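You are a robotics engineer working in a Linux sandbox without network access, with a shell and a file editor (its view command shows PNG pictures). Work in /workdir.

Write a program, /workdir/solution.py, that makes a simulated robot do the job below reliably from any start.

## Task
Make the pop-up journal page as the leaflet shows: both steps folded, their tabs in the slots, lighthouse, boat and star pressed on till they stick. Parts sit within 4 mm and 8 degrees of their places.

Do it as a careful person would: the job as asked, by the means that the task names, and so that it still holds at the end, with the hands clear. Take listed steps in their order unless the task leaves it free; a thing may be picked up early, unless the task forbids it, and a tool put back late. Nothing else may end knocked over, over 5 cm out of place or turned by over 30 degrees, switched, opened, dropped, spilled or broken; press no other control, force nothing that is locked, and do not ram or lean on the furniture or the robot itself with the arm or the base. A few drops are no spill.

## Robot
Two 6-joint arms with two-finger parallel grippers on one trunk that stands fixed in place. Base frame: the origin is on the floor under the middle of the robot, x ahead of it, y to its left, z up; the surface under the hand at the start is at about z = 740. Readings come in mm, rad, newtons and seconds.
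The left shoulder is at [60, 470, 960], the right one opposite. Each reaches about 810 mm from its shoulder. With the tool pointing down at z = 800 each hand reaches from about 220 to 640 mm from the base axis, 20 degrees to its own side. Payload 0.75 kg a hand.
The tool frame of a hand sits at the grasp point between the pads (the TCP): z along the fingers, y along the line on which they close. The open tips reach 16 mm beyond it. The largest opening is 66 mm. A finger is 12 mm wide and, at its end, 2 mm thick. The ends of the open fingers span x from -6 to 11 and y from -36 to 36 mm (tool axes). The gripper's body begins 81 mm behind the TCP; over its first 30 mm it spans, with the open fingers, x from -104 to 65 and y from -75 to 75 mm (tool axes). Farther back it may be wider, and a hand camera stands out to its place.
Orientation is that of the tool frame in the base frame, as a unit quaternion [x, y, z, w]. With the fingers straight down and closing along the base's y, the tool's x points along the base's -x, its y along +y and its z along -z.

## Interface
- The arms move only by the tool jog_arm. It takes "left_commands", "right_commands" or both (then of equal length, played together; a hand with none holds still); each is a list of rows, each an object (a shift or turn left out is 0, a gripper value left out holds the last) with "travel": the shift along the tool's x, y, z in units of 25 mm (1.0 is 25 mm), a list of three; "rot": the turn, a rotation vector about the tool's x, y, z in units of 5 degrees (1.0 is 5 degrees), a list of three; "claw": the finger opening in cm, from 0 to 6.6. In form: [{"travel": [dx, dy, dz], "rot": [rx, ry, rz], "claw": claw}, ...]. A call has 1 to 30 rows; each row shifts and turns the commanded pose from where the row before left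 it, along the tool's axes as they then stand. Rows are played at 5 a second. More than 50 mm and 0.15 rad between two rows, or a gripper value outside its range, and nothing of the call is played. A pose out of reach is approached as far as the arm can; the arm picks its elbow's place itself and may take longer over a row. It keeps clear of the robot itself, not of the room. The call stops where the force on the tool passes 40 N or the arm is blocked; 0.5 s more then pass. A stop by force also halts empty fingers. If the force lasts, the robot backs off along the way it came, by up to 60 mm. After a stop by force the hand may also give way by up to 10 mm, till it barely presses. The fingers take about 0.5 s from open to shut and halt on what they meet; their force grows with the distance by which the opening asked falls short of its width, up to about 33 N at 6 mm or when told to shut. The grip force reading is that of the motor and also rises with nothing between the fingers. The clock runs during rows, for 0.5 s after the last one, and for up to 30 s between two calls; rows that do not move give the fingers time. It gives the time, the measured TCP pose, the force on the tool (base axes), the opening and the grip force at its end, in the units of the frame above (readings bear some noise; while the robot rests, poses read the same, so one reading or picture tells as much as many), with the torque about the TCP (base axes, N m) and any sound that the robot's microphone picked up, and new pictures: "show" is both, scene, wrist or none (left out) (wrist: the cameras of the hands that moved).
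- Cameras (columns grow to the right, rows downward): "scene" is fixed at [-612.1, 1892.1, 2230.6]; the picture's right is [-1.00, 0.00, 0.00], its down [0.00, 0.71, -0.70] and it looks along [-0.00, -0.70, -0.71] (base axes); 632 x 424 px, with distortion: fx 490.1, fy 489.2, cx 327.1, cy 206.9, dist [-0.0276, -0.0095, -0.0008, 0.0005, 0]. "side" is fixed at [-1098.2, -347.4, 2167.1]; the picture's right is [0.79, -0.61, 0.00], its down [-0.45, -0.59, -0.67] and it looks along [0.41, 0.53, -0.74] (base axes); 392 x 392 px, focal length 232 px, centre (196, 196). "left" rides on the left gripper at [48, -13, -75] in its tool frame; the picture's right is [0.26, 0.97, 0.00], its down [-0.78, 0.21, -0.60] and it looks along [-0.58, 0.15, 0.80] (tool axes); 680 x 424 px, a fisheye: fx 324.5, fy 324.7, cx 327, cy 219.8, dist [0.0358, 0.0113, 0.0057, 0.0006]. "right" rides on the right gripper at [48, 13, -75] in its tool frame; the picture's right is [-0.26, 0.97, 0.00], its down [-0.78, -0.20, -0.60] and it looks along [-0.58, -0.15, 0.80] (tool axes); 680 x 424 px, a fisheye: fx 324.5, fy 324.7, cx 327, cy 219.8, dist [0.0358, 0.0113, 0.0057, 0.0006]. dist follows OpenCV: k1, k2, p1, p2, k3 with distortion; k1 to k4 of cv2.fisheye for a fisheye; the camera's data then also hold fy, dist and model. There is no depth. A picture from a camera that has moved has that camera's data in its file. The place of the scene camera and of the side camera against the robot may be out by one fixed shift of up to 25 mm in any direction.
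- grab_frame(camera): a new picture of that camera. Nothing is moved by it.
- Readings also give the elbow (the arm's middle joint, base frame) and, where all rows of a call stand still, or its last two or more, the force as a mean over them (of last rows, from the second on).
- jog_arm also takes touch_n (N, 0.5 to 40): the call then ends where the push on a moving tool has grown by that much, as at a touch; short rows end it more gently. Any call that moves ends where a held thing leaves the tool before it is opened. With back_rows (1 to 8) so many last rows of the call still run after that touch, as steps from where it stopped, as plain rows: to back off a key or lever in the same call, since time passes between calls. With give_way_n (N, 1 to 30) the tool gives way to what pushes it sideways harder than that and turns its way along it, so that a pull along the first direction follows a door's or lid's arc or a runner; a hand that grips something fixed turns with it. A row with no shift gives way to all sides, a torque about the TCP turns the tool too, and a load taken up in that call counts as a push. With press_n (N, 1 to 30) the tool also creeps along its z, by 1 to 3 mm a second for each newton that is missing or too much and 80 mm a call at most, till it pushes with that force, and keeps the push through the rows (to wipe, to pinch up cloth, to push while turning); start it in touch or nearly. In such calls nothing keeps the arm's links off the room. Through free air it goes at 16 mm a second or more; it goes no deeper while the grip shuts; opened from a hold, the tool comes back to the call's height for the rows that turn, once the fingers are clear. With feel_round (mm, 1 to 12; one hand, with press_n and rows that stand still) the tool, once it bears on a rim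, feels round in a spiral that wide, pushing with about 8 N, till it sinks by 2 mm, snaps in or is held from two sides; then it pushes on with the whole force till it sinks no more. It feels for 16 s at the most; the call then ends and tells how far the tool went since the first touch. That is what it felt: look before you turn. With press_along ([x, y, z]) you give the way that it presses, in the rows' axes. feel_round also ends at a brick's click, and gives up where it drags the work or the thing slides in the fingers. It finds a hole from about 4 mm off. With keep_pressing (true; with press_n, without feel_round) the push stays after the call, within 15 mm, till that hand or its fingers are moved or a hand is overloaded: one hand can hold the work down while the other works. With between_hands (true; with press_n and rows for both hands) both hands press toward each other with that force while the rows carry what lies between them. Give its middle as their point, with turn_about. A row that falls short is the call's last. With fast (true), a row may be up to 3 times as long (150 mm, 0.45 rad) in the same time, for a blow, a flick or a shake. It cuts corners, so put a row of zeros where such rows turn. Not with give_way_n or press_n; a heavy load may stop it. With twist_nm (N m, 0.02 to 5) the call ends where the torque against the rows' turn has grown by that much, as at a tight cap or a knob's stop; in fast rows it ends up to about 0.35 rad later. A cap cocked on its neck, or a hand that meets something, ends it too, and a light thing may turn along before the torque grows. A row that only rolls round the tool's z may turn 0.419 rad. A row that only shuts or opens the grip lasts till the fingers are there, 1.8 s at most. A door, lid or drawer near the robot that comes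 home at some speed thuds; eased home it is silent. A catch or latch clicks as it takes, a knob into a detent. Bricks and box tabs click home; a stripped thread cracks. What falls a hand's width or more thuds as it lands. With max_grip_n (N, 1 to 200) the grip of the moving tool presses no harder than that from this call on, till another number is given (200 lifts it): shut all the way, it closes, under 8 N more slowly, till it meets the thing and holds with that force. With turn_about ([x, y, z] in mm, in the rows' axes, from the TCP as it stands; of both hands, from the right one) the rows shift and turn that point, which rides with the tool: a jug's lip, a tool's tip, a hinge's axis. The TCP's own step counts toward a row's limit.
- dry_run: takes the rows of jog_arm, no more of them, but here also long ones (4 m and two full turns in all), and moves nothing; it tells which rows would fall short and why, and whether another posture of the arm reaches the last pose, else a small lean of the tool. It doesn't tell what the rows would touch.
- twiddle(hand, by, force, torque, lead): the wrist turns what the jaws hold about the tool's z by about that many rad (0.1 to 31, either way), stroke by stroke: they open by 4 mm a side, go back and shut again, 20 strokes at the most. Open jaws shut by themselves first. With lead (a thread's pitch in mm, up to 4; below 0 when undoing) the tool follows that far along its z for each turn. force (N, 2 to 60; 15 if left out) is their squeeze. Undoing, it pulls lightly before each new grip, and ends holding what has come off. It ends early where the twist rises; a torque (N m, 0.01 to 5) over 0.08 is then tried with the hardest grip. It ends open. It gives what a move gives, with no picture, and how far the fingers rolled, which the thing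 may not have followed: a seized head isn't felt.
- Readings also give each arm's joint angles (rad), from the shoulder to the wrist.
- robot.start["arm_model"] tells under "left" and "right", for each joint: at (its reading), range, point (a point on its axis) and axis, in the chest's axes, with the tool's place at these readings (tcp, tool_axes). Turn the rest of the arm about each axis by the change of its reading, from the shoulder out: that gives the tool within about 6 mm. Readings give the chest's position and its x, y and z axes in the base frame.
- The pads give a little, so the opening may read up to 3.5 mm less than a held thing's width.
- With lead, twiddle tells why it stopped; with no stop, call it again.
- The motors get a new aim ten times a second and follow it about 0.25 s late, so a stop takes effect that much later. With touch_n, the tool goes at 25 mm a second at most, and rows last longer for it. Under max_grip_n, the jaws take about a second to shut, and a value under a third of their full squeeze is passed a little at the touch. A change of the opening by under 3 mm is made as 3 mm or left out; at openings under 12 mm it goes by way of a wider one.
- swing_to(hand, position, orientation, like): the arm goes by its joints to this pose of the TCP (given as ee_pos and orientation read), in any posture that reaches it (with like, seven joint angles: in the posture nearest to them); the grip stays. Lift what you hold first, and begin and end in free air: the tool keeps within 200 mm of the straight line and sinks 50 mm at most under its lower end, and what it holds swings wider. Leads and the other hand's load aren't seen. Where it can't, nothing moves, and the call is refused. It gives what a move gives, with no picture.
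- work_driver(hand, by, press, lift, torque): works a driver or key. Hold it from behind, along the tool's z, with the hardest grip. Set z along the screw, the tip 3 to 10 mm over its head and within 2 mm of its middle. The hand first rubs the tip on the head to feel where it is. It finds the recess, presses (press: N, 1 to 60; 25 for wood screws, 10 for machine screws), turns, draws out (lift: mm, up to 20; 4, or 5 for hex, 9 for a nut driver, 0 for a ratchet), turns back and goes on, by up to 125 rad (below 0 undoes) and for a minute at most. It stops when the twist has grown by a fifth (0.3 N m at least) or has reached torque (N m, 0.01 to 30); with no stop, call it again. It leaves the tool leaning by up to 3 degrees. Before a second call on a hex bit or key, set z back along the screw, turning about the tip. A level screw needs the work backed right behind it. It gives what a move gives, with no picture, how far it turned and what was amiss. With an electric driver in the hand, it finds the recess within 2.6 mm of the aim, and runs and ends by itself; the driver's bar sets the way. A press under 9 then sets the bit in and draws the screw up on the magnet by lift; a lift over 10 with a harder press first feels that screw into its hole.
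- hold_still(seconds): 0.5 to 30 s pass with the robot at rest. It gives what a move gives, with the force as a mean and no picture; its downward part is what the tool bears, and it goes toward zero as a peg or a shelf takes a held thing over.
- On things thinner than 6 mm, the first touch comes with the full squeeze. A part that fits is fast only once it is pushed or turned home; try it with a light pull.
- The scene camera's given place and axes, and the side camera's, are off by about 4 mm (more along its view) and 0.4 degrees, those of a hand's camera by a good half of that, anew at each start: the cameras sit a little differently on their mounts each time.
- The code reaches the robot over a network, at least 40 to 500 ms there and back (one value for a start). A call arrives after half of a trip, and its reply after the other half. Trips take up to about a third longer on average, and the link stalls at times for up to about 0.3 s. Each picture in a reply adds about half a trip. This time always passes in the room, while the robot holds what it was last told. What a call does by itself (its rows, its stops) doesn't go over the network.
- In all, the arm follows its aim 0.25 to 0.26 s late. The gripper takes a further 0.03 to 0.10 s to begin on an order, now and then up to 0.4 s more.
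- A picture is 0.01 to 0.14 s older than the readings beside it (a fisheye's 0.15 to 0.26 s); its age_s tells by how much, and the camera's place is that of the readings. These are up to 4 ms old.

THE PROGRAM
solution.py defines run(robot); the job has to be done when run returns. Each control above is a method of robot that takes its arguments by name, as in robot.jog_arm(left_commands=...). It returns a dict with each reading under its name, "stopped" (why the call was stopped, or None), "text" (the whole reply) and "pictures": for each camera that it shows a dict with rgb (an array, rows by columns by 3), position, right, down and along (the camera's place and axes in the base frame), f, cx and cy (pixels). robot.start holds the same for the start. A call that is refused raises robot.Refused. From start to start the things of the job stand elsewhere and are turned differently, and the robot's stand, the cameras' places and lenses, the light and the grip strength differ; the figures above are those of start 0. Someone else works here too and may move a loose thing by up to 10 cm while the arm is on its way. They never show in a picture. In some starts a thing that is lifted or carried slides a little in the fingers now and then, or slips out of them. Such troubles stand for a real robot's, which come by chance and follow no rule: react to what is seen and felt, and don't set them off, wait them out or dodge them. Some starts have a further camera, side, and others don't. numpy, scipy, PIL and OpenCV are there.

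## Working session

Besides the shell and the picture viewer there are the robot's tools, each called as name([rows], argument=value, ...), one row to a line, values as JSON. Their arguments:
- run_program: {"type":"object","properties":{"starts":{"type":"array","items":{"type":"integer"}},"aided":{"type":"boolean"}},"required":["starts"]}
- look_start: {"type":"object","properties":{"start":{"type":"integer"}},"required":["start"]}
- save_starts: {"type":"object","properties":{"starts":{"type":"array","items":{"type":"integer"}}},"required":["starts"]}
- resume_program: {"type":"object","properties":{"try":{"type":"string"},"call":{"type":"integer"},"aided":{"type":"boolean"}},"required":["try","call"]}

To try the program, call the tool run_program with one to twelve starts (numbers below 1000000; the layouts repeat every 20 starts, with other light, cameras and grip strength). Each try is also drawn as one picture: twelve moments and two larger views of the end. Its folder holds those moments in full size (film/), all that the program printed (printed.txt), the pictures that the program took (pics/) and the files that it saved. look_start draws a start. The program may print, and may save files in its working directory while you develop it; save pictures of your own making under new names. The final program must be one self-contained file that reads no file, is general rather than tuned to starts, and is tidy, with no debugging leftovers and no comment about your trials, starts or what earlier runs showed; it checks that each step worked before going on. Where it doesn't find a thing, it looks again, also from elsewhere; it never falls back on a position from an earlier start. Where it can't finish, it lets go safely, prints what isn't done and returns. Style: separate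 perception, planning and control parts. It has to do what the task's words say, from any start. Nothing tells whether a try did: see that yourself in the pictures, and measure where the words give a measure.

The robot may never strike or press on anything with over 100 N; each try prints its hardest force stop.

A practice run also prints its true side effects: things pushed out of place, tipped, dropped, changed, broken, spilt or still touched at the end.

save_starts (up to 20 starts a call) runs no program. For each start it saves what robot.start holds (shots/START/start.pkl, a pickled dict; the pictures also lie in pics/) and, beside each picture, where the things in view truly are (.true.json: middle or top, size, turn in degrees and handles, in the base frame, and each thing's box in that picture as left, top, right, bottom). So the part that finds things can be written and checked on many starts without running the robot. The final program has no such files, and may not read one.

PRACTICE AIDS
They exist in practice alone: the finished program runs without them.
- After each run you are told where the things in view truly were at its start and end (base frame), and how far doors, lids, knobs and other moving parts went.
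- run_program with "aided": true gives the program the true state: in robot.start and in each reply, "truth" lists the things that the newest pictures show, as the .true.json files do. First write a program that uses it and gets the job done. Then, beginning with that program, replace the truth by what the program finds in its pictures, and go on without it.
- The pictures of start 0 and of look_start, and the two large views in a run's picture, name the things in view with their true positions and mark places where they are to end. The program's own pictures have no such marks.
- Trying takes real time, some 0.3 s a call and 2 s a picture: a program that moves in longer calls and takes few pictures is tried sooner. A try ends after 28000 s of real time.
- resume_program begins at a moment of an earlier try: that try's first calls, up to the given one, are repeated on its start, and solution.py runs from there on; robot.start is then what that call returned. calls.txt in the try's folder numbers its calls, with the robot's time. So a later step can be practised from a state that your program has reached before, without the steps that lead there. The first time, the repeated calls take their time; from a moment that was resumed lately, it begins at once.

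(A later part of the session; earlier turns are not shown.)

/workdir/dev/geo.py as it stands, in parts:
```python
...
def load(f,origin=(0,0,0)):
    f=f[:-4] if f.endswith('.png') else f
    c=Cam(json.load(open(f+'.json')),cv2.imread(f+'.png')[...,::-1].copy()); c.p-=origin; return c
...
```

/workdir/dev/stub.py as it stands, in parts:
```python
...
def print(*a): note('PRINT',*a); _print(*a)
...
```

```bash
cd /workdir; ls runs | tail -50; ls runs/063_start33 runs/063_start33/film; cat runs/063_start33/notes.txt | tail -150 | cut -c1-230
```

```text
054_start2
054_start3
054_start4
054_start6
054_start9
055_start1
055_start13
055_start2
055_start5
055_start6
055_start7
055_start8
055_start9
056_start1
056_start13
056_start2
056_start5
056_start8
056_start9
057_start9
058_start1
058_start11
058_start12
058_start13
058_start2
058_start8
059_start8
060_start11
060_start12
060_start13
060_start15
060_start16
060_start19
061_start10
061_start14
061_start17
061_start18
061_start23
061_start26
061_start44
061_start67
062_start19
063_start18
063_start29
063_start33
063_start44
063_start52
063_start67
063_start75
063_start81
runs/063_start33:
calls.txt
film
film.png
fold.low.ck
fold.tall.ck
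latch.low.ck
latch.tall.ck
make_room.low.ck
make_room.tall.ck
mount_cutout.lighthouse.ck
notes.txt
p005.png
p007.png
p009.png
p011.png
p016.png
p018.png
p020.png
p022.png
p027.png
p035.png
p066.png
p074.png
p089.png
p098.png
p106.png
p138.png
p152.png
p161.png
p175.png
p183.png
p186.png
p199.png
p205.png
p224.png
p228.png
pics
pics.pkl
press_cutout.lighthouse.ck
printed.txt
push_over.low.ck
push_over.tall.ck
raise_strip.low.ck
raise_strip.tall.ck
solution.py
stand_cutout.lighthouse.ck

runs/063_start33/film:
00_0s.png
01_26s.png
02_55s.png
03_73s.png
04_97s.png
05_126s.png
06_161s.png
07_205s.png
08_260s.png
09_307s.png
10_381s.png
11_455s.png
#118 bend_up:151 r [170 -72 59] m [-1.5 -1.5 -1.6] w 66.1 g0 pg352,-18,0 [3 16 0] tab [193.5 32.2]
#119 raise_strip:160 r [173 -67 10] m [-0.7 -1.7 -0.6] w 66.1 g0 pg352,-18,0 [3 16 0] tab [193.9 31.1]
#120 raise_strip:161 r [97 -67 74] m [1.6 -2.4 -2 ] w 66.1 g0 pg352,-18,0 [6 67 4] tab [131.2 90.9]
#121 raise_strip:162 r [103 -68 71] m [0.7 -0.4 -0.2] w 16.2 g1 pg352,-19,0 [6 81 4] tab [109.7 93.9]
#122 raise_strip:163 r [104 -69 71] m [1.3 -0.6 -0.3] w 0.8 g26 pg352,-19,0 [6 84 8] tab [101.7 93.6]
#123 raise_strip:164 r [104 -69 71] m [1.3 -0.6 -0.1] w 0.8 g26 pg352,-19,0 [6 84 8] tab [101.8 93.6]
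#124 crease:175 r [69 -69 62] m [-1 -0.5 -3.5] w 0.8 g26 pg352,-19,0 [9 112 7] tab [56.5 80.2]
#125 crease:175 r [130 -68 47] m [-2.4 -0.5 -3.3] w 0.8 g26 pg352,-19,0 [4 41 99] tab [114.2 61.2]
#126 crease:175 r [55 -68 93] m [-1.8 -0.2 -5.2] w 0.8 g26 pg352,-19,0 [63 50 16] tab [42.4 111.1]
#127 crease:175 r [92 -69 86] m [-0.1 -0.6 -0.1] w 0.8 g26 pg352,-19,0 [38 48 44] tab [78.9 104.2]
#128 crease:177 r [92 -69 86] m [-0 -0.6 -0.1] w 50.1 g0 pg352,-19,0 [38 48 44] tab [79 104.2]
#129 crease:178 r [63 -67 115] m [-3.1 0.8 -2.1] w 50.1 g0 pg352,-19,0 [38 48 44] tab [79 104.2]
checkpoint push_over.low 129
#130 push_over:189 r [123 -63 129] m [-0.3 -1.3 0.8] w 0.0 g18 pg352,-19,0 [38 48 44] tab [79 104.2]
#131 push_over:190 r [124 -61 17] m [0.8 1.1 -1 ] w 0.0 g18 pg352,-19,0 [38 51 44] tab [75.3 103.1]
#132 push_over:191 r [75 -62 32] m [3.7 -0.2 1.2] w 0.0 g18 pg352,-19,0 [88 59 44] tab [-10.4 58.3]
#133 push_over:192 r [112 -62 26] m [-2.2 -0.4 -1.1] w 0.0 g17 pg352,-19,0 [88 59 44] tab [-10.5 58.2]
#134 push_over:193 r [122 -61 125] m [-2.2 0.9 -2.2] w 66.1 g0 pg352,-19,0 [88 59 44] tab [-10.4 58.3]
#135 push_over:194 r [125 -62 132] m [1 0.1 2.1] w 66.1 g0 pg352,-19,0 [88 59 44] tab [-10.4 58.3]
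#136 push_over:194 r [49 -126 127] m [-1.3 1.4 -2.7] w 66.1 g0 pg352,-19,0 [88 59 44] tab [-10.4 58.3]
#137 push_over:194 r [49 -126 86] m [-0.7 1.2 1.3] w 66.1 g0 pg352,-19,0 [88 59 44] tab [-10.4 58.3]
#138 push_over:194 r [49 -126 86] m [-0.8 1.1 1.2] w 66.1 g0 pg352,-19,0 [88 59 44] tab [-10.4 58.3]
 look 109 45 page moved [-1.5 -0.4 -0.3] [-0.5]
SEE push_over low [87 19 53] 0.8 true [88 59 44]
checkpoint latch.low 138
#139 tuck_in:203 r [53 -126 128] m [0 -1 -1.9] w 66.1 g0 pg352,-19,0 [88 59 44] tab [-10.4 58.3]
#140 tuck_in:203 r [35 -60 130] m [0.2 2.2 -0 ] w 66.1 g0 pg352,-19,0 [88 59 44] tab [-10.4 58.3]
#141 tuck_in:203 r [31 -60 89] m [-3.5 1.9 1.5] w 66.1 g0 pg352,-19,0 [88 59 44] tab [-10.4 58.3]
#142 tuck_in:204 r [40 -67 17] m [2 -4.7 -0.7] w 66.1 g0 pg352,-19,0 [87 94 58] tab [-0.1 3.2]
#144 tuck_in:206 l [-5 79 2] m [1.3 -1.6 -0.3] w 0.0 g19 pg352,-19,0 [87 90 92] tab [19.8 0.4]
#145 tuck_in:206 r [45 -66 18] m [2.1 -3.6 -2.4] w 56.6 g0 pg352,-19,0 [86 92 84] tab [15.3 0 ]
#146 tuck_in:210 r [44 -65 10] m [1.7 -2.9 -1.4] w 54.0 g1 pg352,-19,0 [87 92 89] tab [18.4 -1.5] click
#147 tuck_in:211 r [44 -65 8] m [1.7 -2.5 -2.7] w 66.1 g0 pg352,-19,0 [87 92 89] tab [18.4 -1.5]
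#148 tuck_in:212 r [45 -67 98] m [1.9 -4.5 -2.8] w 66.1 g0 pg352,-19,0 [87 92 89] tab [18.4 -1.5]
#149 latch:218 r [46 -66 129] m [3.1 -3.6 -0.8] w 66.1 g0 pg352,-19,0 [87 92 89] tab [18.4 -1.5]
#150 latch:218 r [51 -126 129] m [0.9 0.6 -1.4] w 66.1 g0 pg352,-19,0 [87 92 89] tab [18.4 -1.5]
#151 latch:218 r [51 -126 86] m [1 1 1] w 66.1 g0 pg352,-19,0 [87 92 89] tab [18.4 -1.5]
#152 latch:218 r [51 -126 86] m [0.9 0.9 0.8] w 66.1 g0 pg352,-19,0 [87 92 89] tab [18.4 -1.5]
 look 110 44 page moved [0.8 -0.7 -0.2] [-0.4]
SEE latch low [88 91 88] 1.0 true [87 92 89]
#153 let_up:92 l [-5 79 3] m [1.2 -2.2 0.1] w 0.0 g19 pg352,-19,0 [87 92 89] tab [18.4 -1.5]
#154 let_up:93 l [-8 82 15] m [-2.2 0.7 -2.3] w 0.0 g20 pg352,-19,0 [87 92 89] tab [18.4 -1.5]
#155 unhold:103 l [-7 81 164] m [-1.1 -0.5 -1.1] w 0.0 g19 pg352,-19,0 [87 92 89] tab [18.4 -1.5]
#156 unhold:103 l [32 329 250] m [-0.6 -0.9 -0.4] w 65.8 g0 pg352,-19,0 [87 92 89] tab [18.4 -1.5]
checkpoint make_room.low 156
 room right [-26 -88 3] 91.5
 room left [-26 88 3] 94.6
 room right [-30 46 2] 73.0
 room left [-30 81 12] 95.5
 room left [-30 62 1] 83.1
 room right [-26 -88 3] 91.5
 room left [-26 88 3] 94.6
 room right [-30 46 2] 73.0
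 room left [-30 81 12] 95.5
 room left [-30 62 1] 83.1
#157 fold:236 r [51 -127 166] m [0.3 -1.3 1.1] w 66.1 g0 pg352,-19,0 [87 92 89] tab [18.4 -1.5]
#158 fold:236 r [32 -329 253] m [-0.2 1.9 2.6] w 66.1 g0 pg352,-19,0 [87 92 89] tab [18.4 -1.5]
checkpoint mount_cutout.lighthouse 158
#159 find:251 l [-10 221 164] m [3.1 0.2 -0.8] w 65.8 g0 pg352,-19,0 [47.9 219 -1.6] yaw 0.0 tilt 85 [91 88 92]
#160 find:251 l [-12 223 105] m [0.6 2.6 1.8] w 65.8 g0 pg352,-19,0 [47.9 219 -1.6] yaw 0.0 tilt 85 [91 88 92]
#161 find:252 l [-12 223 105] m [0.5 2.7 1.7] w 65.8 g0 pg352,-19,0 [47.9 219 -1.6] yaw 0.0 tilt 85 [91 88 92]
SEE find ligh [53.6 216.8 45.5] 0.2 sh 0.78 err [1.6 -2.2 0.3] 0.2
#162 take_cutout:260 l [-12 222 126] m [0.8 1.6 0.8] w 65.8 g0 pg352,-19,0 [47.9 219 -1.6] yaw 0.0 tilt 85 [91 88 92]
#163 take_cutout:260 l [53 214 124] m [-1.2 -3.1 -0.5] w 29.7 g0 pg352,-19,0 [47.9 219 -1.6] yaw 0.0 tilt 85 [91 88 92]
#164 take_cutout:260 l [52 216 105] m [-2.2 -1.1 -0.6] w 29.7 g0 pg352,-19,0 [47.9 219 -1.6] yaw 0.0 tilt 85 [91 88 92]
#165 take_cutout:261 l [55 217 106] m [0.6 0.5 0.2] w 29.7 g0 pg352,-19,0 [47.9 219 -1.6] yaw 0.0 tilt 85 [91 88 92]
#166 take_cutout:262 l [53 216 70] m [-1.4 -1 -0 ] w 29.7 g0 pg352,-19,0 [47.9 219 -1.6] yaw 0.0 tilt 85 [91 88 92]
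#167 take_cutout:263 l [54 218 69] m [-0.3 0.9 -1 ] w 29.7 g0 pg352,-19,0 [47.9 219 -1.6] yaw 0.0 tilt 85 [91 88 92]
#168 take_cutout:263 l [55 216 70] m [0.5 -0.5 -1 ] w 29.7 g0 pg352,-19,0 [47.9 219 -1.6] yaw 0.0 tilt 85 [91 88 92]
#169 take_cutout:265 l [51 215 69] m [-3.2 -1.5 -1.6] w 1.1 g26 pg352,-19,0 [48.4 218 -1.8] yaw 1.0 tilt 88 [91 88 92]
#170 take_cutout:266 l [51 215 69] m [-3.5 -1.5 -1.6] w 1.1 g26 pg352,-19,0 [48.4 218 -1.8] yaw 1.0 tilt 88 [91 88 92]
#171 take_cutout:268 l [53 214 95] m [-1.8 -3.2 -0.3] w 0.8 g26 pg352,-19,0 [53 217 24.2] yaw 0.0 tilt 90 [91 88 92]
#172 aim_cutout:274 l [54 214 127] m [-0.9 -2.7 0.2] w 0.8 g26 pg352,-19,0 [54 217 56.2] yaw 1.0 tilt 90 [91 88 92]
#173 aim_cutout:274 l [17 103 126] m [1 0.2 -1.2] w 0.8 g26 pg352,-19,0 [10.1 104.9 55.5] yaw 1.0 tilt 84 [91 88 92]
#174 aim_cutout:274 l [16 103 123] m [0.4 0.6 -2 ] w 0.8 g26 pg352,-19,0 [9.1 105 52.5] yaw 0.0 tilt 84 [91 88 92]
#175 aim_cutout:274 l [16 103 123] m [0.3 0.6 -2.2] w 0.8 g26 pg352,-19,0 [9.1 105 52.5] yaw 0.0 tilt 84 [91 88 92]
 look 110 46 page moved [-0.4 -0.9 0.2] [-0.9]
#176 aim_cutout:275 l [19 60 102] m [2.9 2.1 1.8] w 0.8 g26 pg352,-19,0 [12.1 60 31.5] yaw 0.0 tilt 84 [91 88 92]
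#177 aim_cutout:278 l [24 54 81] m [0.3 -3.3 4 ] w 0.8 g26 pg352,-19,0 [17.1 54.1 10.5] yaw -1.0 tilt 84 [91 88 92]
#178 aim_cutout:279 l [22 59 76] m [-1.6 1.6 -1.5] w 0.8 g26 pg352,-19,0 [15.1 60 5.5] yaw 0.0 tilt 84 [91 88 92]
#179 aim_cutout:279 l [22 56 76] m [-1.8 -1 -1.1] w 0.8 g26 pg352,-19,0 [14.3 57 5.6] yaw 0.0 tilt 83 [91 88 92]
#180 aim_cutout:279 l [23 58 74] m [-0.6 0.5 -2.5] w 0.8 g26 pg352,-19,0 [16.1 59.1 4.5] yaw -1.0 tilt 84 [91 88 92]
#181 aim_cutout:279 l [24 57 79] m [-0.2 -0.8 1.6] w 0.8 g26 pg352,-19,0 [16.1 58 8.5] yaw 0.0 tilt 84 [91 88 92]
#182 aim_cutout:280 l [24 56 79] m [0.5 -1.5 1.8] w 0.8 g25 pg352,-19,0 [17.1 57 8.5] yaw 0.0 tilt 84 [91 88 92]
#183 aim_cutout:280 l [25 56 79] m [0.8 -1.5 2.2] w 0.8 g26 pg352,-19,0 [17.1 57 8.5] yaw 0.0 tilt 84 [91 88 92]
SEE aim_cutout ligh [22.4 56.9 56.2] 0.2 sh 0.77 err [0.4 -0.1 1 ] 0.2
#184 aim_cutout:278 l [25 57 76] m [1.7 0.7 -0.6] w 0.8 g26 pg352,-19,0 [18.1 58 5.5] yaw 0.0 tilt 84 [91 88 92]
#185 aim_cutout:279 l [24 57 76] m [-0.1 -0 -0.7] w 0.8 g26 pg352,-19,0 [16.1 58.1 5.5] yaw -1.0 tilt 84 [91 88 92]
#186 aim_cutout:280 l [23 57 76] m [-0.3 0 -0.7] w 0.8 g26 pg352,-19,0 [16.1 58.1 5.5] yaw -1.0 tilt 84 [91 88 92]
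SEE aim_cutout ligh [21 58.6 53.2] 0.2 sh 0.83 err [-0 0.6 1 ] 1.2
checkpoint stand_cutout.lighthouse 186
#187 stand_cutout:292 l [26 58 73] m [0.6 2 -0.3] w 0.8 g26 pg352,-19,0 [19.1 59.1 2.5] yaw -1.0 tilt 84 [91 88 92]
#188 stand_cutout:293 l [25 56 73] m [-1.3 0.5 0.4] w 0.8 g26 pg352,-19,0 [17.1 57 3.5] yaw 0.0 tilt 84 [91 88 92]
#189 stand_cutout:295 l [25 56 71] m [-0.8 -0 1.6] w 0.8 g26 pg352,-20,0 [16.3 58.1 0.6] yaw -1.0 tilt 83 [91 88 92]
#190 stand_cutout:297 l [25 56 71] m [-0.7 -0.1 1.6] w 0.8 g26 pg352,-20,0 [16.3 58.1 0.6] yaw -1.0 tilt 83 [91 88 92]
#191 shear_off:308 l [24 57 66] m [-1.6 1.5 -2.8] w 7.8 g0 pg352,-20,0 [16.6 58.1 -0.2] yaw -1.0 tilt 81 [91 88 92]
#192 shear_off:309 l [25 56 61] m [-0.8 -0.2 0.5] w 7.8 g0 pg352,-20,0 [16.8 58.1 -0.1] yaw -1.0 tilt 80 [91 88 92]
#193 shear_off:310 l [24 56 57] m [-2.3 0.1 -0.5] w 23.8 g0 pg352,-20,0 [17.6 58.2 0.6] yaw -1.0 tilt 76 [91 88 92]
#194 shear_off:311 l [28 57 62] m [-1 0.6 -1.1] w 53.5 g0 pg352,-20,0 [17.6 58.2 0.6] yaw -1.0 tilt 76 [91 88 92]
#195 shear_off:312 l [29 56 108] m [0.4 0.4 -0.6] w 53.5 g0 pg352,-20,0 [17.6 58.2 0.6] yaw -1.0 tilt 76 [91 88 92]
#196 view_cutout:318 l [29 57 115] m [0.2 1.2 -0.5] w 53.5 g0 pg352,-20,0 [17.6 58.2 0.6] yaw -1.0 tilt 76 [91 88 92]
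#197 view_cutout:318 l [-34 58 115] m [0.2 -0.2 -0.4] w 65.5 g0 pg352,-20,0 [17.6 58.2 0.6] yaw -1.0 tilt 76 [91 88 92]
#198 view_cutout:318 l [-34 58 107] m [0.7 -0.2 2.1] w 65.5 g0 pg352,-20,0 [17.6 58.2 0.6] yaw -1.0 tilt 76 [91 88 92]
#199 view_cutout:318 l [-34 58 107] m [0.6 -0.2 2 ] w 65.5 g0 pg352,-20,0 [17.6 58.2 0.6] yaw -1.0 tilt 76 [91 88 92]
 look 132 53 page moved [-0.1 -1.1 0.2] [-0]
SEE view_cutout ligh [28 57.7 46.6] 0.4 sh 1.0 err [-1 -0.3 0.4] 1.4
checkpoint press_cutout.lighthouse 199
#200 press_cutout:344 l [-34 59 115] m [0.3 -0.1 0.4] w 65.5 g0 pg352,-20,0 [17.6 58.2 0.6] yaw -1.0 tilt 76 [91 88 92]
#201 press_cutout:344 l [52 57 113] m [1.2 -1.3 -2 ] w 59.6 g0 pg352,-20,0 [17.6 58.2 0.6] yaw -1.0 tilt 76 [91 88 92]
#202 press_cutout:344 l [51 58 105] m [0.3 -0.3 -1.5] w 59.6 g0 pg352,-20,0 [17.6 58.2 0.6] yaw -1.0 tilt 76 [91 88 92]
#203 hold:97 r [-28 -115 162] m [-1.6 -1.9 -2.8] w 66.1 g0 pg352,-20,0 [17.6 58.2 0.6] yaw -1.0 tilt 76 [91 88 92]
#204 hold:97 r [-26 -114 72] m [-0.4 -0.3 -1.6] w 66.1 g0 pg352,-20,0 [17.6 58.2 0.6] yaw -1.0 tilt 76 [91 88 92]
#205 hold:97 r [-27 -114 71] m [-0.8 -0.5 -2.1] w 66.1 g0 pg352,-20,0 [17.6 58.2 0.6] yaw -1.0 tilt 76 [91 88 92]
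 look 162 77 page moved [0.9 -0.6 -0.5] [-0.2]
#206 hold:98 r [-27 -114 71] m [-1.2 -0.7 -2.3] w 0.0 g20 pg352,-20,0 [17.6 58.2 0.6] yaw -1.0 tilt 76 [91 88 92]
 room right [-26 -88 3] 92.9
#207 press_down:86 r [-25 -88 11] m [0.6 0.1 -0.3] w 0.0 g20 pg352,-20,0 [17.6 58.2 0.6] yaw -1.0 tilt 76 [91 88 92]
#208 press_down:88 r [-25 -87 4] m [0.5 1 0.8] w 0.0 g20 pg352,-19,0 [17.6 57.2 0.6] yaw -1.0 tilt 76 [91 88 92]
#209 press_down:89 r [-25 -87 3] m [1 1.4 0.1] w 0.0 g20 pg352,-19,0 [17.6 57.2 0.6] yaw -1.0 tilt 76 [91 88 92]
#210 press_cutout:346 l [50 59 61] m [-0.7 1.4 1.3] w 59.6 g0 pg353,-19,0 [16.6 57.2 0.6] yaw -1.0 tilt 76 [91 88 92]
#211 press_cutout:348 l [50 60 24] m [-0.6 2.3 -1.8] w 59.6 g0 pg353,-19,-1 [15.6 58.5 0.6] yaw 0.0 tilt 76 [91 88 92]
#212 press_cutout:349 l [51 61 24] m [0.4 3 -2.4] w 40.6 g27 pg354,-18,-1 [29.6 57.5 0.2] yaw 0.0 tilt 92 [91 89 92]
#213 press_cutout:350 l [52 61 24] m [0.6 3.1 -2.4] w 40.6 g26 pg354,-18,-1 [29.6 58.5 0.2] yaw 0.0 tilt 92 [91 89 92]
#214 press_cutout:351 l [52 61 24] m [0.6 3.2 -2.4] w 40.6 g26 pg354,-18,-1 [30.6 58.5 0.2] yaw 0.0 tilt 92 [91 89 92]
#215 press_cutout:352 l [52 61 24] m [0.9 3.4 -2.4] w 40.6 g27 pg354,-18,-1 [30.6 58.5 0.2] yaw 0.0 tilt 92 [91 89 92]
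#216 press_cutout:353 l [52 63 22] m [0.6 4.7 -3.5] w 60.5 g0 pg354,-18,-1 [30.8 58.4 0.2] yaw 0.0 tilt 102 [91 89 92]
#217 press_cutout:354 l [51 57 116] m [-0.3 -0.8 -0.1] w 60.5 g0 pg355,-18,-1 [22 58.6 1.2] yaw 0.0 tilt 180 [91 89 92]
#218 let_up:92 r [-24 -84 4] m [1.6 4.1 0.8] w 0.0 g20 pg355,-18,-1 [22 58.6 1.2] yaw 0.0 tilt 180 [91 89 92]
#219 let_up:93 r [-30 -88 16] m [-3.6 0.1 -2.1] w 0.0 g20 pg354,-18,-1 [23 58.6 1.2] yaw 0.0 tilt 180 [91 89 92]
#220 unhold:103 r [-29 -88 164] m [-2.5 0.4 -0.7] w 0.0 g20 pg354,-18,-1 [23 58.6 1.2] yaw 0.0 tilt 180 [91 89 92]
#221 unhold:103 r [34 -326 254] m [2.3 4.4 3.7] w 65.8 g0 pg354,-18,-1 [23 58.6 1.2] yaw 0.0 tilt 180 [91 89 92]
#222 view_cutout:318 l [-34 57 116] m [0.4 -1 0.9] w 66.1 g0 pg354,-18,-1 [23 58.6 1.2] yaw 0.0 tilt 180 [91 89 92]
#223 view_cutout:318 l [-35 56 106] m [-0.1 -1.5 1.2] w 66.1 g0 pg354,-18,-1 [23 58.6 1.2] yaw 0.0 tilt 180 [91 89 92]
#224 view_cutout:318 l [-35 57 106] m [-0.2 -1.5 1 ] w 66.1 g0 pg354,-18,-1 [23 58.6 1.2] yaw 0.0 tilt 180 [91 89 92]
 look 139 59 page moved [0.1 0.6 0.1] [-0.6]
SEE view_cutout ligh [27 60.8 46.9] 0.4 sh 0.0 err [51.1 2.2 45.7] 0.4
#225 view_cutout:318 l [-39 56 116] m [-1.7 -0 1.1] w 66.1 g0 pg354,-18,-1 [23 58.6 1.2] yaw 0.0 tilt 180 [91 89 92]
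#226 view_cutout:318 l [-36 85 114] m [-1.2 1.7 -0.5] w 66.1 g0 pg354,-18,-1 [23 58.6 1.2] yaw 0.0 tilt 180 [91 89 92]
#227 view_cutout:318 l [-34 84 105] m [0.6 0.8 -0.2] w 66.1 g0 pg354,-18,-1 [23 58.6 1.2] yaw 0.0 tilt 180 [91 89 92]
#228 view_cutout:318 l [-34 84 105] m [0.5 0.9 -0.4] w 66.1 g0 pg354,-18,-1 [23 58.6 1.2] yaw 0.0 tilt 180 [91 89 92]
 look 117 39 page moved [-0.1 -0.1 0 ] [-0]
SEE view_cutout ligh [31.1 60.7 46.9] 1.6 sh 0.0 err [55.1 2.1 45.7] 1.6
PRINT Stopped the lighthouse does not stand at its step
#229 let_go:472 l [-34 84 103] m [-0.1 0.9 -2.1] w 66.1 g0 pg354,-18,-1 [23 58.6 1.2] yaw 0.0 tilt 180 [91 89 92]
#230 let_go:476 l [-34 84 103] m [-0.1 0.9 -2.3] w 66.1 g0 pg354,-18,-1 [23 58.6 1.2] yaw 0.0 tilt 180 [91 89 92]
#231 let_go:477 l [-34 83 164] m [0.3 0.3 -1.2] w 66.1 g0 pg354,-18,-1 [23 58.6 1.2] yaw 0.0 tilt 180 [91 89 92]
#232 let_go:477 l [24 329 251] m [-0.1 -3.6 1.5] w 66.1 g0 pg354,-18,-1 [23 58.6 1.2] yaw 0.0 tilt 180 [91 89 92]
#233 let_go:472 r [37 -328 257] m [4.6 2.5 7.2] w 65.8 g0 pg354,-18,-1 [23 58.6 1.2] yaw 0.0 tilt 180 [91 89 92]
#234 let_go:476 r [37 -328 257] m [4.5 2.4 7.2] w 65.8 g0 pg354,-18,-1 [23 58.6 1.2] yaw 0.0 tilt 180 [91 89 92]
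#235 let_go:477 r [37 -328 257] m [4.5 2.3 7.1] w 65.8 g0 pg354,-18,-1 [23 58.6 1.2] yaw 0.0 tilt 180 [91 89 92]
```

View /workdir/runs/063_start18/film.png

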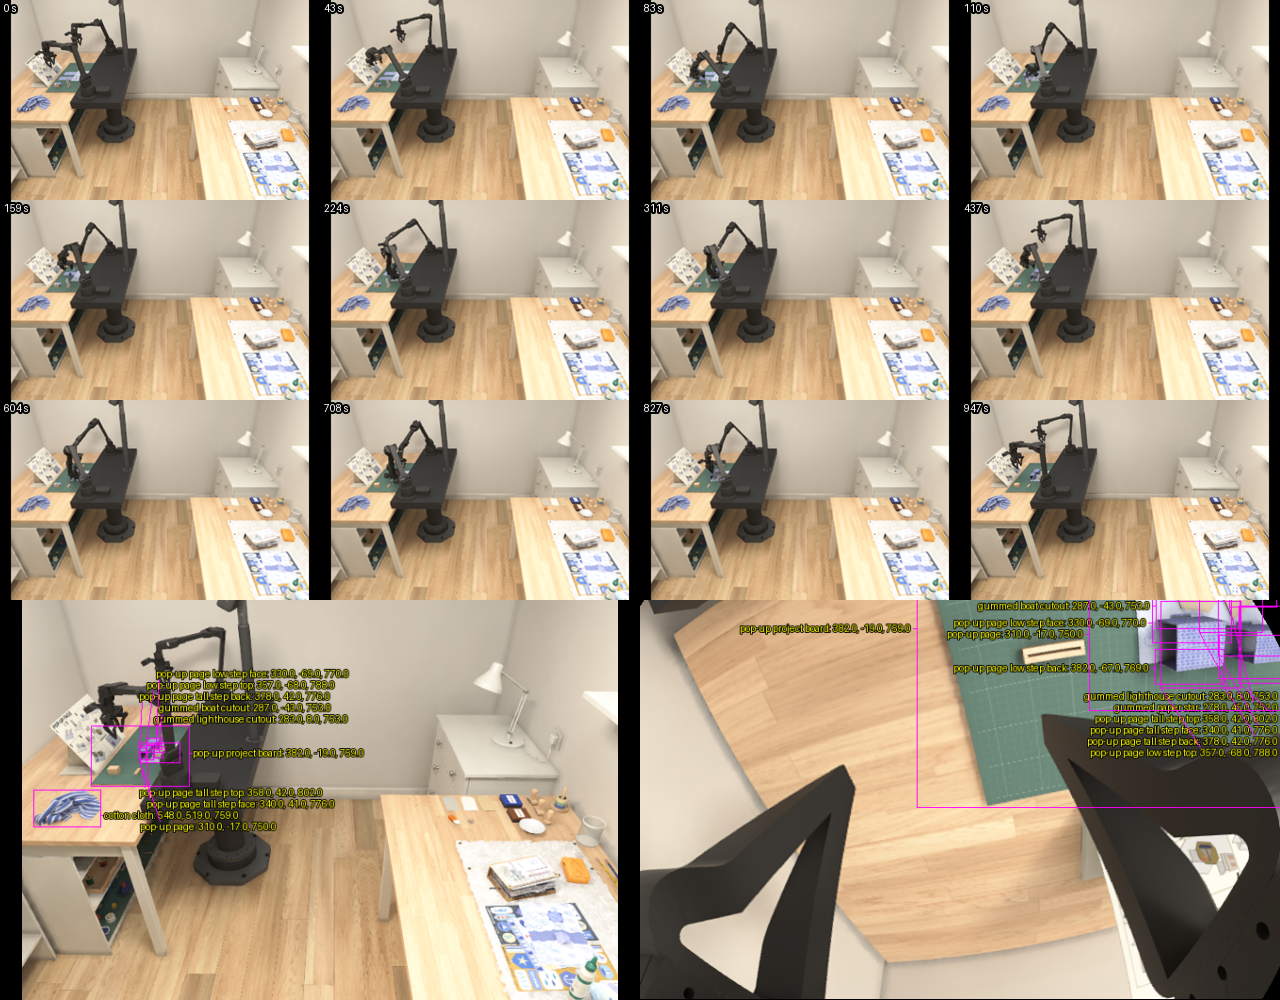

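```bash
cd /workdir; cat runs/063_start18/printed.txt; ls shots/0 shots/0/pics start0 start0/pics; python3 -c "
import json
for t in json.load(open('shots/0/pics/000_scene.true.json')): print(t)
" | cut -c1-400; ls pics | head -50
```

```text
The lighthouse sits 0.5 mm and 1.4 degrees off its place.
The boat sits 1.8 mm and 1.4 degrees off its place.
The star sits 0.9 mm and 0.6 degrees off its place.
The page is done.
shots/0:
pics
start.pkl

shots/0/pics:
000_left.json
000_left.png
000_left.true.json
000_right.json
000_right.png
000_right.true.json
000_scene.json
000_scene.png
000_scene.true.json
000_side.json
000_side.png
000_side.true.json

start0:
pics

start0/pics:
000_left.json
000_left.png
000_right.json
000_right.png
000_scene.json
000_scene.png
000_side.json
000_side.png
time_s
things
a.png
b.png
```

```bash
cd /workdir; python3 -c "
import json
for t in json.load(open('shots/0/pics/000_scene.true.json'))['things']: print(t)
" | cut -c1-400; ls runs | head -30; find . -iname '*leaf*' | head; ls /tmp/*.png | head -80
```

```text
{'name': 'gummed lighthouse cutout', 'centre': [302.0, 250.0, 796.0], 'size': [42.0, 94.0, 2.0], 'yaw': -90.0, 'tilt': 88, 'foot_top_z': [749.0, 843.0], 'box': [118, 166, 126, 184]}
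{'name': 'gummed boat cutout', 'centre': [300.0, -190.0, 783.0], 'size': [68.0, 68.0, 2.0], 'yaw': -90.0, 'tilt': 90, 'foot_top_z': [749.0, 817.0], 'box': [146, 112, 151, 126]}
{'name': 'gummed paper star', 'centre': [400.0, 250.0, 779.0], 'size': [58.0, 58.0, 1.0], 'yaw': -90.0, 'tilt': 0, 'foot_top_z': [778.0, 780.0], 'box': [95, 173, 108, 182]}
{'name': 'pop-up page low step back', 'centre': [341.0, -22.0, 750.0], 'moves': 'turns', 'axis': [0.0, -1.0, 0.0], 'pivot': [322.0, -22.0, 750.0], 'now': 0.1, 'shut_open': [90.0, 0.0], 'box': [127, 139, 136, 150]}
{'name': 'pop-up page', 'centre': [252.0, 30.0, 750.0], 'size': [230.0, 140.0, 2.0], 'yaw': -90.0, 'tilt': 0, 'foot_top_z': [749.0, 751.0], 'box': [127, 136, 160, 166]}
{'name': 'pop-up page low step top', 'centre': [386.0, -22.0, 750.0], 'moves': 'turns', 'axis': [0.0, -1.0, 0.0], 'pivot': [360.0, -22.0, 750.0], 'now': 0.0, 'shut_open': [90.0, 0.0], 'box': [116, 139, 131, 150]}
{'name': 'pop-up project board', 'centre': [330.0, 30.0, 759.0], 'size': [660.0, 320.0, 39.0], 'yaw': -90.0, 'tilt': 0, 'foot_top_z': [740.0, 779.0], 'box': [76, 112, 169, 201]}
{'name': 'pop-up page tall step back', 'centre': [348.0, 88.0, 750.0], 'moves': 'turns', 'axis': [0.0, -1.0, 0.0], 'pivot': [322.0, 88.0, 750.0], 'now': 0.1, 'shut_open': [90.0, 0.0], 'box': [118, 154, 132, 164]}
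{'name': 'pop-up page low step face', 'centre': [431.0, -22.0, 750.0], 'handles': [[441.0, -22.0, 750.0]], 'moves': 'turns', 'axis': [0.0, -1.0, 0.0], 'pivot': [412.0, -22.0, 750.0], 'now': 0.0, 'shut_open': [90.0, 0.0], 'box': [109, 140, 121, 150]}
{'name': 'pop-up page tall step top', 'centre': [393.0, 88.0, 750.0], 'moves': 'turns', 'axis': [0.0, -1.0, 0.0], 'pivot': [374.0, 88.0, 750.0], 'now': 0.0, 'shut_open': [90.0, 0.0], 'box': [110, 154, 122, 164]}
{'name': 'pop-up page tall step face', 'centre': [438.0, 88.0, 750.0], 'handles': [[455.0, 88.0, 750.0]], 'moves': 'turns', 'axis': [0.0, -1.0, 0.0], 'pivot': [412.0, 88.0, 750.0], 'now': 0.0, 'shut_open': [90.0, 0.0], 'box': [99, 155, 114, 164]}
{'name': 'cotton cloth', 'centre': [498.0, 569.0, 759.0], 'corners': [[364.0, 637.0, 741.0], [428.0, 453.0, 745.0], [550.0, 446.0, 741.0], [570.0, 681.0, 755.0]], 'top_z': 806.0, 'own_corners': [[570.0, 681.0, 755.0], [473.0, 645.0, 741.0], [364.0, 637.0, 741.0], [544.0, 463.0, 741.0]], 'lies_open': 0.31, 'box': [21, 208, 91, 258]}
{'name': 'pop-up leaflet', 'centre': [613.0, 28.0, 873.0], 'size': [420.0, 193.0, 265.0], 'yaw': -90.0, 'tilt': 0, 'foot_top_z': [740.0, 1005.0], 'box': [22, 82, 108, 183]}
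002_start2
003_start2
004_start0
004_start6
005_start6
006_start0
007_start0
008_start0
009_start0
010_start0
011_start0
012_start0
013_start0
014_start0
015_start0
016_start0
017_start0
018_start0
019_start0
020_start0
021_start0
022_start0
023_start0
024_start0
025_start0
026_start0
027_start0
028_start0
029_start0
030_start0ls: cannot access '/tmp/*.png': No such file or directory
```

```bash
cd /workdir; ls runs/002_start2 runs/002_start2/pics runs/003_start2 runs/003_start2/pics | head -80; ls /tmp | head; du -sh runs; df -h /workdir | tail -1
```

```text
runs/002_start2:
calls.txt
film
film.png
log.pkl
pics
printed.txt
solution.py

runs/002_start2/pics:
000_left.json
000_left.png
000_right.json
000_right.png
000_scene.json
000_scene.png
000_side.json
000_side.png
002_right.json
002_right.png
004_right.json
004_right.png
007_right.json
007_right.png
009_right.json
009_right.png
011_right.json
011_right.png
014_right.json
014_right.png
016_right.json
016_right.png
018_right.json
018_right.png
021_right.json
021_right.png
023_right.json
023_right.png
025_right.json
025_right.png
028_right.json
028_right.png
031_right.json
031_right.png
034_left.json
034_left.png
036_left.json
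036_left.png
038_left.json
038_left.png
041_left.json
041_left.png

runs/003_start2:
calls.txt
film
film.png
log.pkl
pics
printed.txt
solution.py

runs/003_start2/pics:
000_left.json
000_left.png
000_right.json
000_right.png
000_scene.json
000_scene.png
000_side.json
000_side.png
003_right.json
003_right.png
006_right.json
006_right.png
008_right.json
008_right.png
010_right.json
010_right.png
013_right.json
bash_jobs.1000
bash_tool_9feb8783-77e8-4877-ac44-997a35557eef
e1.py
e2.py
e3.py
e4.py
e5.py
e6.py
line_io_timeout_responses
p.py
4.7G	runs
/dev/vda        252G  6.1G   76G   8% /
```

```bash
cd /workdir; ls runs/00[2-5]*/ runs/00[2-5]*/film | head -60; python3 - <<'E'
import pickle
for r in ('002_start2','003_start2'):
    L=pickle.load(open(f'runs/{r}/log.pkl','rb'))
    print(type(L),len(L))
    for e in L[:3]: print(type(e), (list(e.keys()) if isinstance(e,dict) else [type(x) for x in e]))
E
cat runs/002_start2/solution.py | tail -40
```

```text
runs/002_start2/:
calls.txt
film
film.png
log.pkl
pics
printed.txt
solution.py

runs/002_start2/film:
00_0s.png
01_6s.png
02_6s.png
03_12s.png
04_18s.png
05_18s.png
06_24s.png
07_24s.png
08_31s.png
09_37s.png
10_37s.png
11_37s.png

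runs/003_start2/:
calls.txt
film
film.png
log.pkl
pics
printed.txt
solution.py

runs/003_start2/film:
00_0s.png
01_5s.png
02_11s.png
03_18s.png
04_26s.png
05_33s.png
06_33s.png
07_40s.png
08_45s.png
09_50s.png
10_56s.png
11_58s.png

runs/004_start0/:
calls.txt
film
film.png
log.pkl
pics
printed.txt
solution.py

runs/004_start0/film:
00_0s.png
01_17s.png
02_35s.png
03_55s.png
<class 'list'> 17
<class 'tuple'> [<class 'str'>, <class 'dict'>]
<class 'tuple'> [<class 'str'>, <class 'dict'>]
<class 'tuple'> [<class 'str'>, <class 'dict'>]
<class 'list'> 17
<class 'tuple'> [<class 'str'>, <class 'dict'>]
<class 'tuple'> [<class 'str'>, <class 'dict'>]
<class 'tuple'> [<class 'str'>, <class 'dict'>]
        s.f = np.array(r[s.side+'_contact_force']); s.w = r[s.side+'_grip_width']
    def rows(s, p, R, step=25., ang=6., claw=None):
        d = np.asarray(p,float)-s.cp; rv = Rot.from_matrix(s.cR.T@R).as_rotvec()
        n = max(1,int(math.ceil(max(np.linalg.norm(d)/step, np.degrees(np.linalg.norm(rv))/ang))))
        out=[]; Rc=s.cR
        for i in range(n):
            row={'travel':list(map(float,Rc.T@d/n/25.)),'rot':list(map(float,np.degrees(rv)/n/5.))}
            if claw is not None: row['claw']=claw/10.
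            out.append(row); Rc=Rc@Rot.from_rotvec(rv/n).as_matrix()
        return out
    def go(s, p, R, step=25., ang=6., claw=None, **kw):
        rows=s.rows(p,R,step,ang,claw)
        for i in range(0,len(rows),30):
            r=s.robot.jog_arm(**{s.side+'_commands':rows[i:i+30]},**kw); s.take(r)
        s.cp=np.array(p,float); s.cR=R.copy()
        print(s.side,'cmd',s.cp,'err',s.p-s.cp,'rot',np.degrees(Rot.from_matrix(s.R@R.T).as_rotvec()),'F',s.f,'w',s.w,'t',r['t'],r['stopped'])
        return r
LOG=[]
def snap(robot, cam, name):
    r=robot.grab_frame(camera=cam)
    LOG.append((name,r)); pickle.dump(LOG,open('log.pkl','wb'))
    return r
def run(robot):
    R=Arm(robot,'right'); L=Arm(robot,'left')
    print(robot.start.get('truth'))
    r=R.go([330,-60,1000],ry(-30)@DOWN); print(r['text']); print(list(r))
    r=snap(robot,'right','a'); print(r['text']); print(list(r))
    for p,t in [([420,-60,960],-35),([420,40,960],-35),([420,130,960],-35),([430,-80,880],-35),([430,30,880],-35),([430,130,880],-35)]:
        R.go(p,rz(8)@ry(t)@DOWN); snap(robot,'right','l')
    R.go([340,-20,900],DOWN); snap(robot,'right','p')
    R.go([340,-20,830],DOWN); snap(robot,'right','p')
    R.go([440,-20,800],DOWN); snap(robot,'right','p')
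    R.go([500,-20,800],DOWN); snap(robot,'right','p')
    R.go([380,-20,790],DOWN); snap(robot,'right','p')
    R.go([380,-20,900],DOWN)
    R.go([340,-190,880],DOWN); snap(robot,'right','b')
    L.go([440,250,860],DOWN); snap(robot,'left','s')
    L.go([340,250,900],DOWN); snap(robot,'left','s')
    L.go([340,110,900],DOWN); snap(robot,'left','s')
    L.go([340,110,830],DOWN); snap(robot,'left','s')
```

```bash
cd /workdir; python3 - <<'E'
import pickle, cv2, numpy as np
L=pickle.load(open('runs/002_start2/log.pkl','rb'))
ims=[list(r['pictures'].values())[0]['rgb'][::-1,::-1,::-1] for n,r in L if n=='l']
print(len(ims))
m=np.vstack([np.hstack(ims[:2]),np.hstack(ims[3:5])])
cv2.imwrite('pics/leaf.png',cv2.resize(m,None,fx=1.3,fy=1.3,interpolation=cv2.INTER_CUBIC))
E
```

```text
6
```

View /workdir/pics/leaf.png

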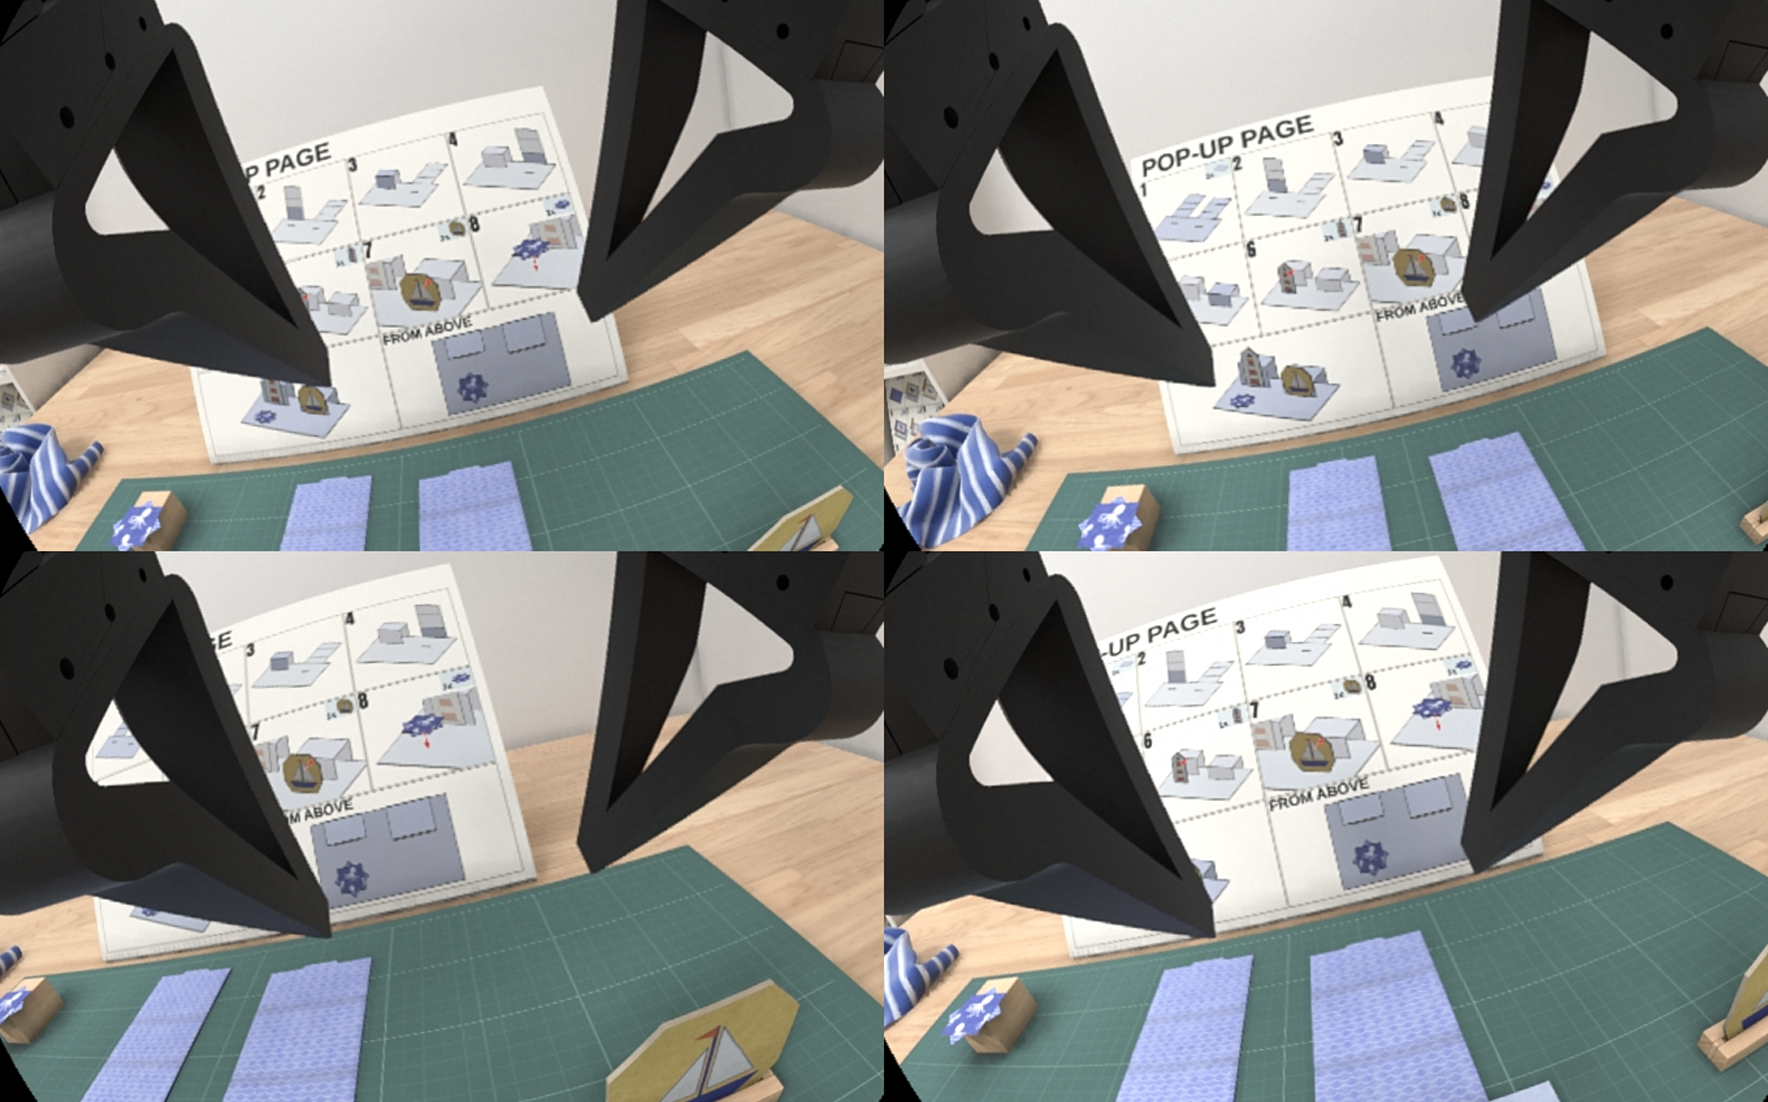

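```bash
cd /workdir; ls -lt --time-style=+%d_%H:%M dev/*.py | awk '{print $6,$7}' | head -40 | tr '\n' ';'; echo; for f in e13 e15 e17 e19 e20; do echo "--- $f"; cat dev/$f.py | cut -c1-220; done; sed -n '/class Servos/,/^class Cal/p' src/c_model.py
```

```text
03_00:18 dev/g2.py;02_22:19 dev/dbg.py;02_21:28 dev/g6.py;02_07:11 dev/t18.py;02_07:11 dev/g5.py;02_06:46 dev/t17.py;02_06:45 dev/t16.py;02_06:42 dev/t15.py;02_06:01 dev/g1.py;02_06:01 dev/lib.py;02_06:01 dev/stub.py;02_05:12 dev/g4.py;02_05:12 dev/ed.py;02_04:19 dev/views.py;02_02:39 dev/t14.py;02_01:09 dev/t13.py;02_00:09 dev/g3.py;01_23:39 dev/t12.py;01_23:30 dev/t11.py;01_23:22 dev/e22.py;01_23:12 dev/e21.py;01_23:07 dev/e20.py;01_23:07 dev/c2.py;01_22:59 dev/e19.py;01_22:52 dev/e18.py;01_22:52 dev/t10.py;01_22:42 dev/e17.py;01_22:38 dev/e16.py;01_22:35 dev/t9.py;01_22:27 dev/e15.py;01_22:26 dev/lg.py;01_22:23 dev/e14.py;01_22:09 dev/e13.py;01_21:58 dev/e12.py;01_21:58 dev/t8.py;01_21:48 dev/e11.py;01_21:46 dev/t7.py;01_21:46 dev/coll.py;01_21:32 dev/e10.py;01_21:28 dev/e9.py;
--- e13
def body(robot):
    arms=restore('013_start0','creased',robot); L,R=arms['left'],arms['right']
    def st(tag): shot(L,tag); note('      page',things(L.reply).get('pop-up page',{}).get('centre'),'E',chain(TALL,truth(L.reply)[0])[0][3] if None not in truth(L.reply)[0] else '',[ (k,v) for k,v in L.reply.items() if '
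    RL=hand_pose((0,0,0),-90,20).R; dx=1
    def at(x,z,y=66): return Pose((x+dx,y,z),RL)
    L.move(at(40,140),at(135,130),opening=0,free=True); L.move(at(135,25),free=True); st('behind')
    L.move(at(110,25),at(90,38),at(70,42),speed=40); st('90')
    L.move(at(52,38),speed=30); st('115')
    L.move(at(42,31),speed=20); st('135'); shot(R)
    L.move(at(52,38),at(70,42),at(100,42),speed=40); st('off')
    L.move(at(110,110),opening=66,free=True); L.move(at(52,100),free=True); st('over'); shot(R)
    checkpoint('hook',robot,arms)
    for x,z in((52,70),(50,55),(46,42),(42,30),(40,22)):
        L.move(at(x,z),speed=20); st('down')
    shot(R)
    for w in (58,50,45,41):
        L.move(at(73-w/2-(66-w)*0.08,22),speed=20,opening=w); st('close')
    shot(R)
    for z in (18,14):
        L.move(at(50.5,z),speed=10); st('slide')
    L.grip(66); st('open'); L.move(at(51,100),speed=40); st('up'); shot(R)
    checkpoint('done',robot,arms)
--- e15
def body(robot):
    arms=restore('015_start0','astride',robot); L,R=arms['left'],arms['right']
    def st(tag): sst(L,tag)
    RL=hand_pose((0,0,0),-90,20).R; dx=1
    def at(x,z,y=66): return Pose((x+dx,y,z),RL)
    for w,z in ((60,24),(54,26),(48,27),(44,27)):
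        L.move(at(71.5-w/2,z),speed=20,opening=w); st('close')
    shot(R)
    for z in (24,21,18):
        L.move(at(49.5,z),speed=10); st('slide')
    for w in (40,36):
        L.move(at(71.5-w/2,18),speed=20,opening=w); st('close')
    shot(R)
    for z in (15,12):
        L.move(at(52,z),speed=10); st('slide')
    L.grip(66); st('open'); L.move(at(51,100),speed=40); st('up'); shot(R)
    checkpoint('done',robot,arms)
--- e17
def body(robot):
    arms=restore('020_start0','done',robot); L,R=arms['left'],arms['right']
    def st(tag): sst(L,tag); note('       ',part(L,LH))
    L.swing(hand_pose((110,200,130),-90,10)); 
    L.swing(hand_pose((100,220,110),180,25)); st('behind')
    L.swing(hand_pose((60,215,140),-90,10)); st('above')
    RL=hand_pose((0,0,0),-90,10).R
    def at(x,y,z): return Pose((x,y,z),RL)
    L.move(at(52,222,100),opening=30,free=True); L.settle(); st('over')
    L.move(at(52,222,70),speed=40,free=True); L.settle(); st('round')
    L.grip(0,15); L.wait(3); st('held')
    L.move(at(52,222,100),speed=40); st('lifted')
    L.move(at(20,222,100),at(20,60,100),free=True); L.move(at(20,60,75),free=True); L.settle(); st('before'); shot(R)
    checkpoint('before',robot,arms)
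    for x in (26,29,31,33,35,38):
        L.move(at(x,60,73),speed=10); st('in')
    shot(R)
    L.move(at(32,60,73),speed=10); L.grip(20); st('open'); L.move(at(32,60,120)); st('up'); shot(R)
    checkpoint('placed',robot,arms)
--- e19
def body(robot):
    arms=restore('021_start0','before',robot); L,R=arms['left'],arms['right']
    def st(tag): sst(L,tag); note('       ',part(L,LH),L.force)
    def at(x,tilt,z=0.8,y=62): return placed(about(Y,tilt)@hand_pose((0,0,0),-90,10).R,hand_pose((0,0,0),-90,10).R.T@vec(0,0,-71),(x,y,z))
    L.move(at(28,-3,2),speed=20,free=True); L.settle(); st('near')
    L.move(at(28,-3,0),speed=10,push=(0,0,-1)); st('stand')
    L.grip(12); st('open'); shot(R)
    checkpoint('open',robot,arms)
    for dz,f in ((-3,-2),(-6,-3),(-9,-4),(-12,-5),(-14,-6)):
        L.move(at(28,-3,dz),speed=10,push=(0,0,f)); st('shear')
    shot(R)
    L.move(at(28,-3,-10),speed=10); st('ease')
    L.grip(24); st('wider'); shot(R)
    checkpoint('sheared',robot,arms)
--- e20
def body(robot):
    arms=restore('024_start0','sheared',robot); L,R=arms['left'],arms['right']
    def st(tag): sst(L,tag); note('       ',part(L,LH),L.force)
    def at(x,z,y=61): return hand_pose((x,y,z),-90,10)
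    R.move(R.aim.shifted((0,0,15)),speed=15); R.move(hand_pose((40,-110,30),90,45),free=True)
    L.move(at(38,62),speed=15); st('upright')
    ws=(30,36,42,48,54,60)
    L.move(*[at(25+w/2,62) for w in ws],speed=20,opening=ws); st('wide')
    L.move(at(54,40),at(52,27),speed=20); st('down'); shot(R)
    checkpoint('astride',robot,arms)
    L.move(at(51,27),at(50,27),at(49,27),speed=10,opening=(56,52,48)); st('close')
    for f in (3,6,10,15,22,40):
        L.grip(0,f); L.wait(10); st('squeeze%d'%f)
        L.grip(54); st('   open')
        if f in (3,6,10): checkpoint('sq%d'%f,robot,arms)
    shot(R)
    L.move(at(50.5,110),speed=30); st('up'); shot(R)
    checkpoint('pressed',robot,arms)
class Servos:
    """How far each joint's command must lead it (rad) for its weight, its friction and a push."""
    STIFFNESS = vec(43, 265, 227, 78, 37, 10.4)             # N m per rad
    SAG = 1e-3 * vec(0, -2.55, -4.8, 0, 0, 0)               # per N m of weight
    FRICTION = 1e-3 * vec(4.4, 4.0, 8.7, 3.4, 2.7, 6.2)
    LOAD_FRICTION = 1e-3 * vec(0, 1.1, 0, 0, 0, 0)          # per N m of weight

    @classmethod
    def lead(cls, weight, ways, torques):
        return cls.SAG * weight + ways * (cls.FRICTION + cls.LOAD_FRICTION * np.abs(weight)) + torques / cls.STIFFNESS
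```

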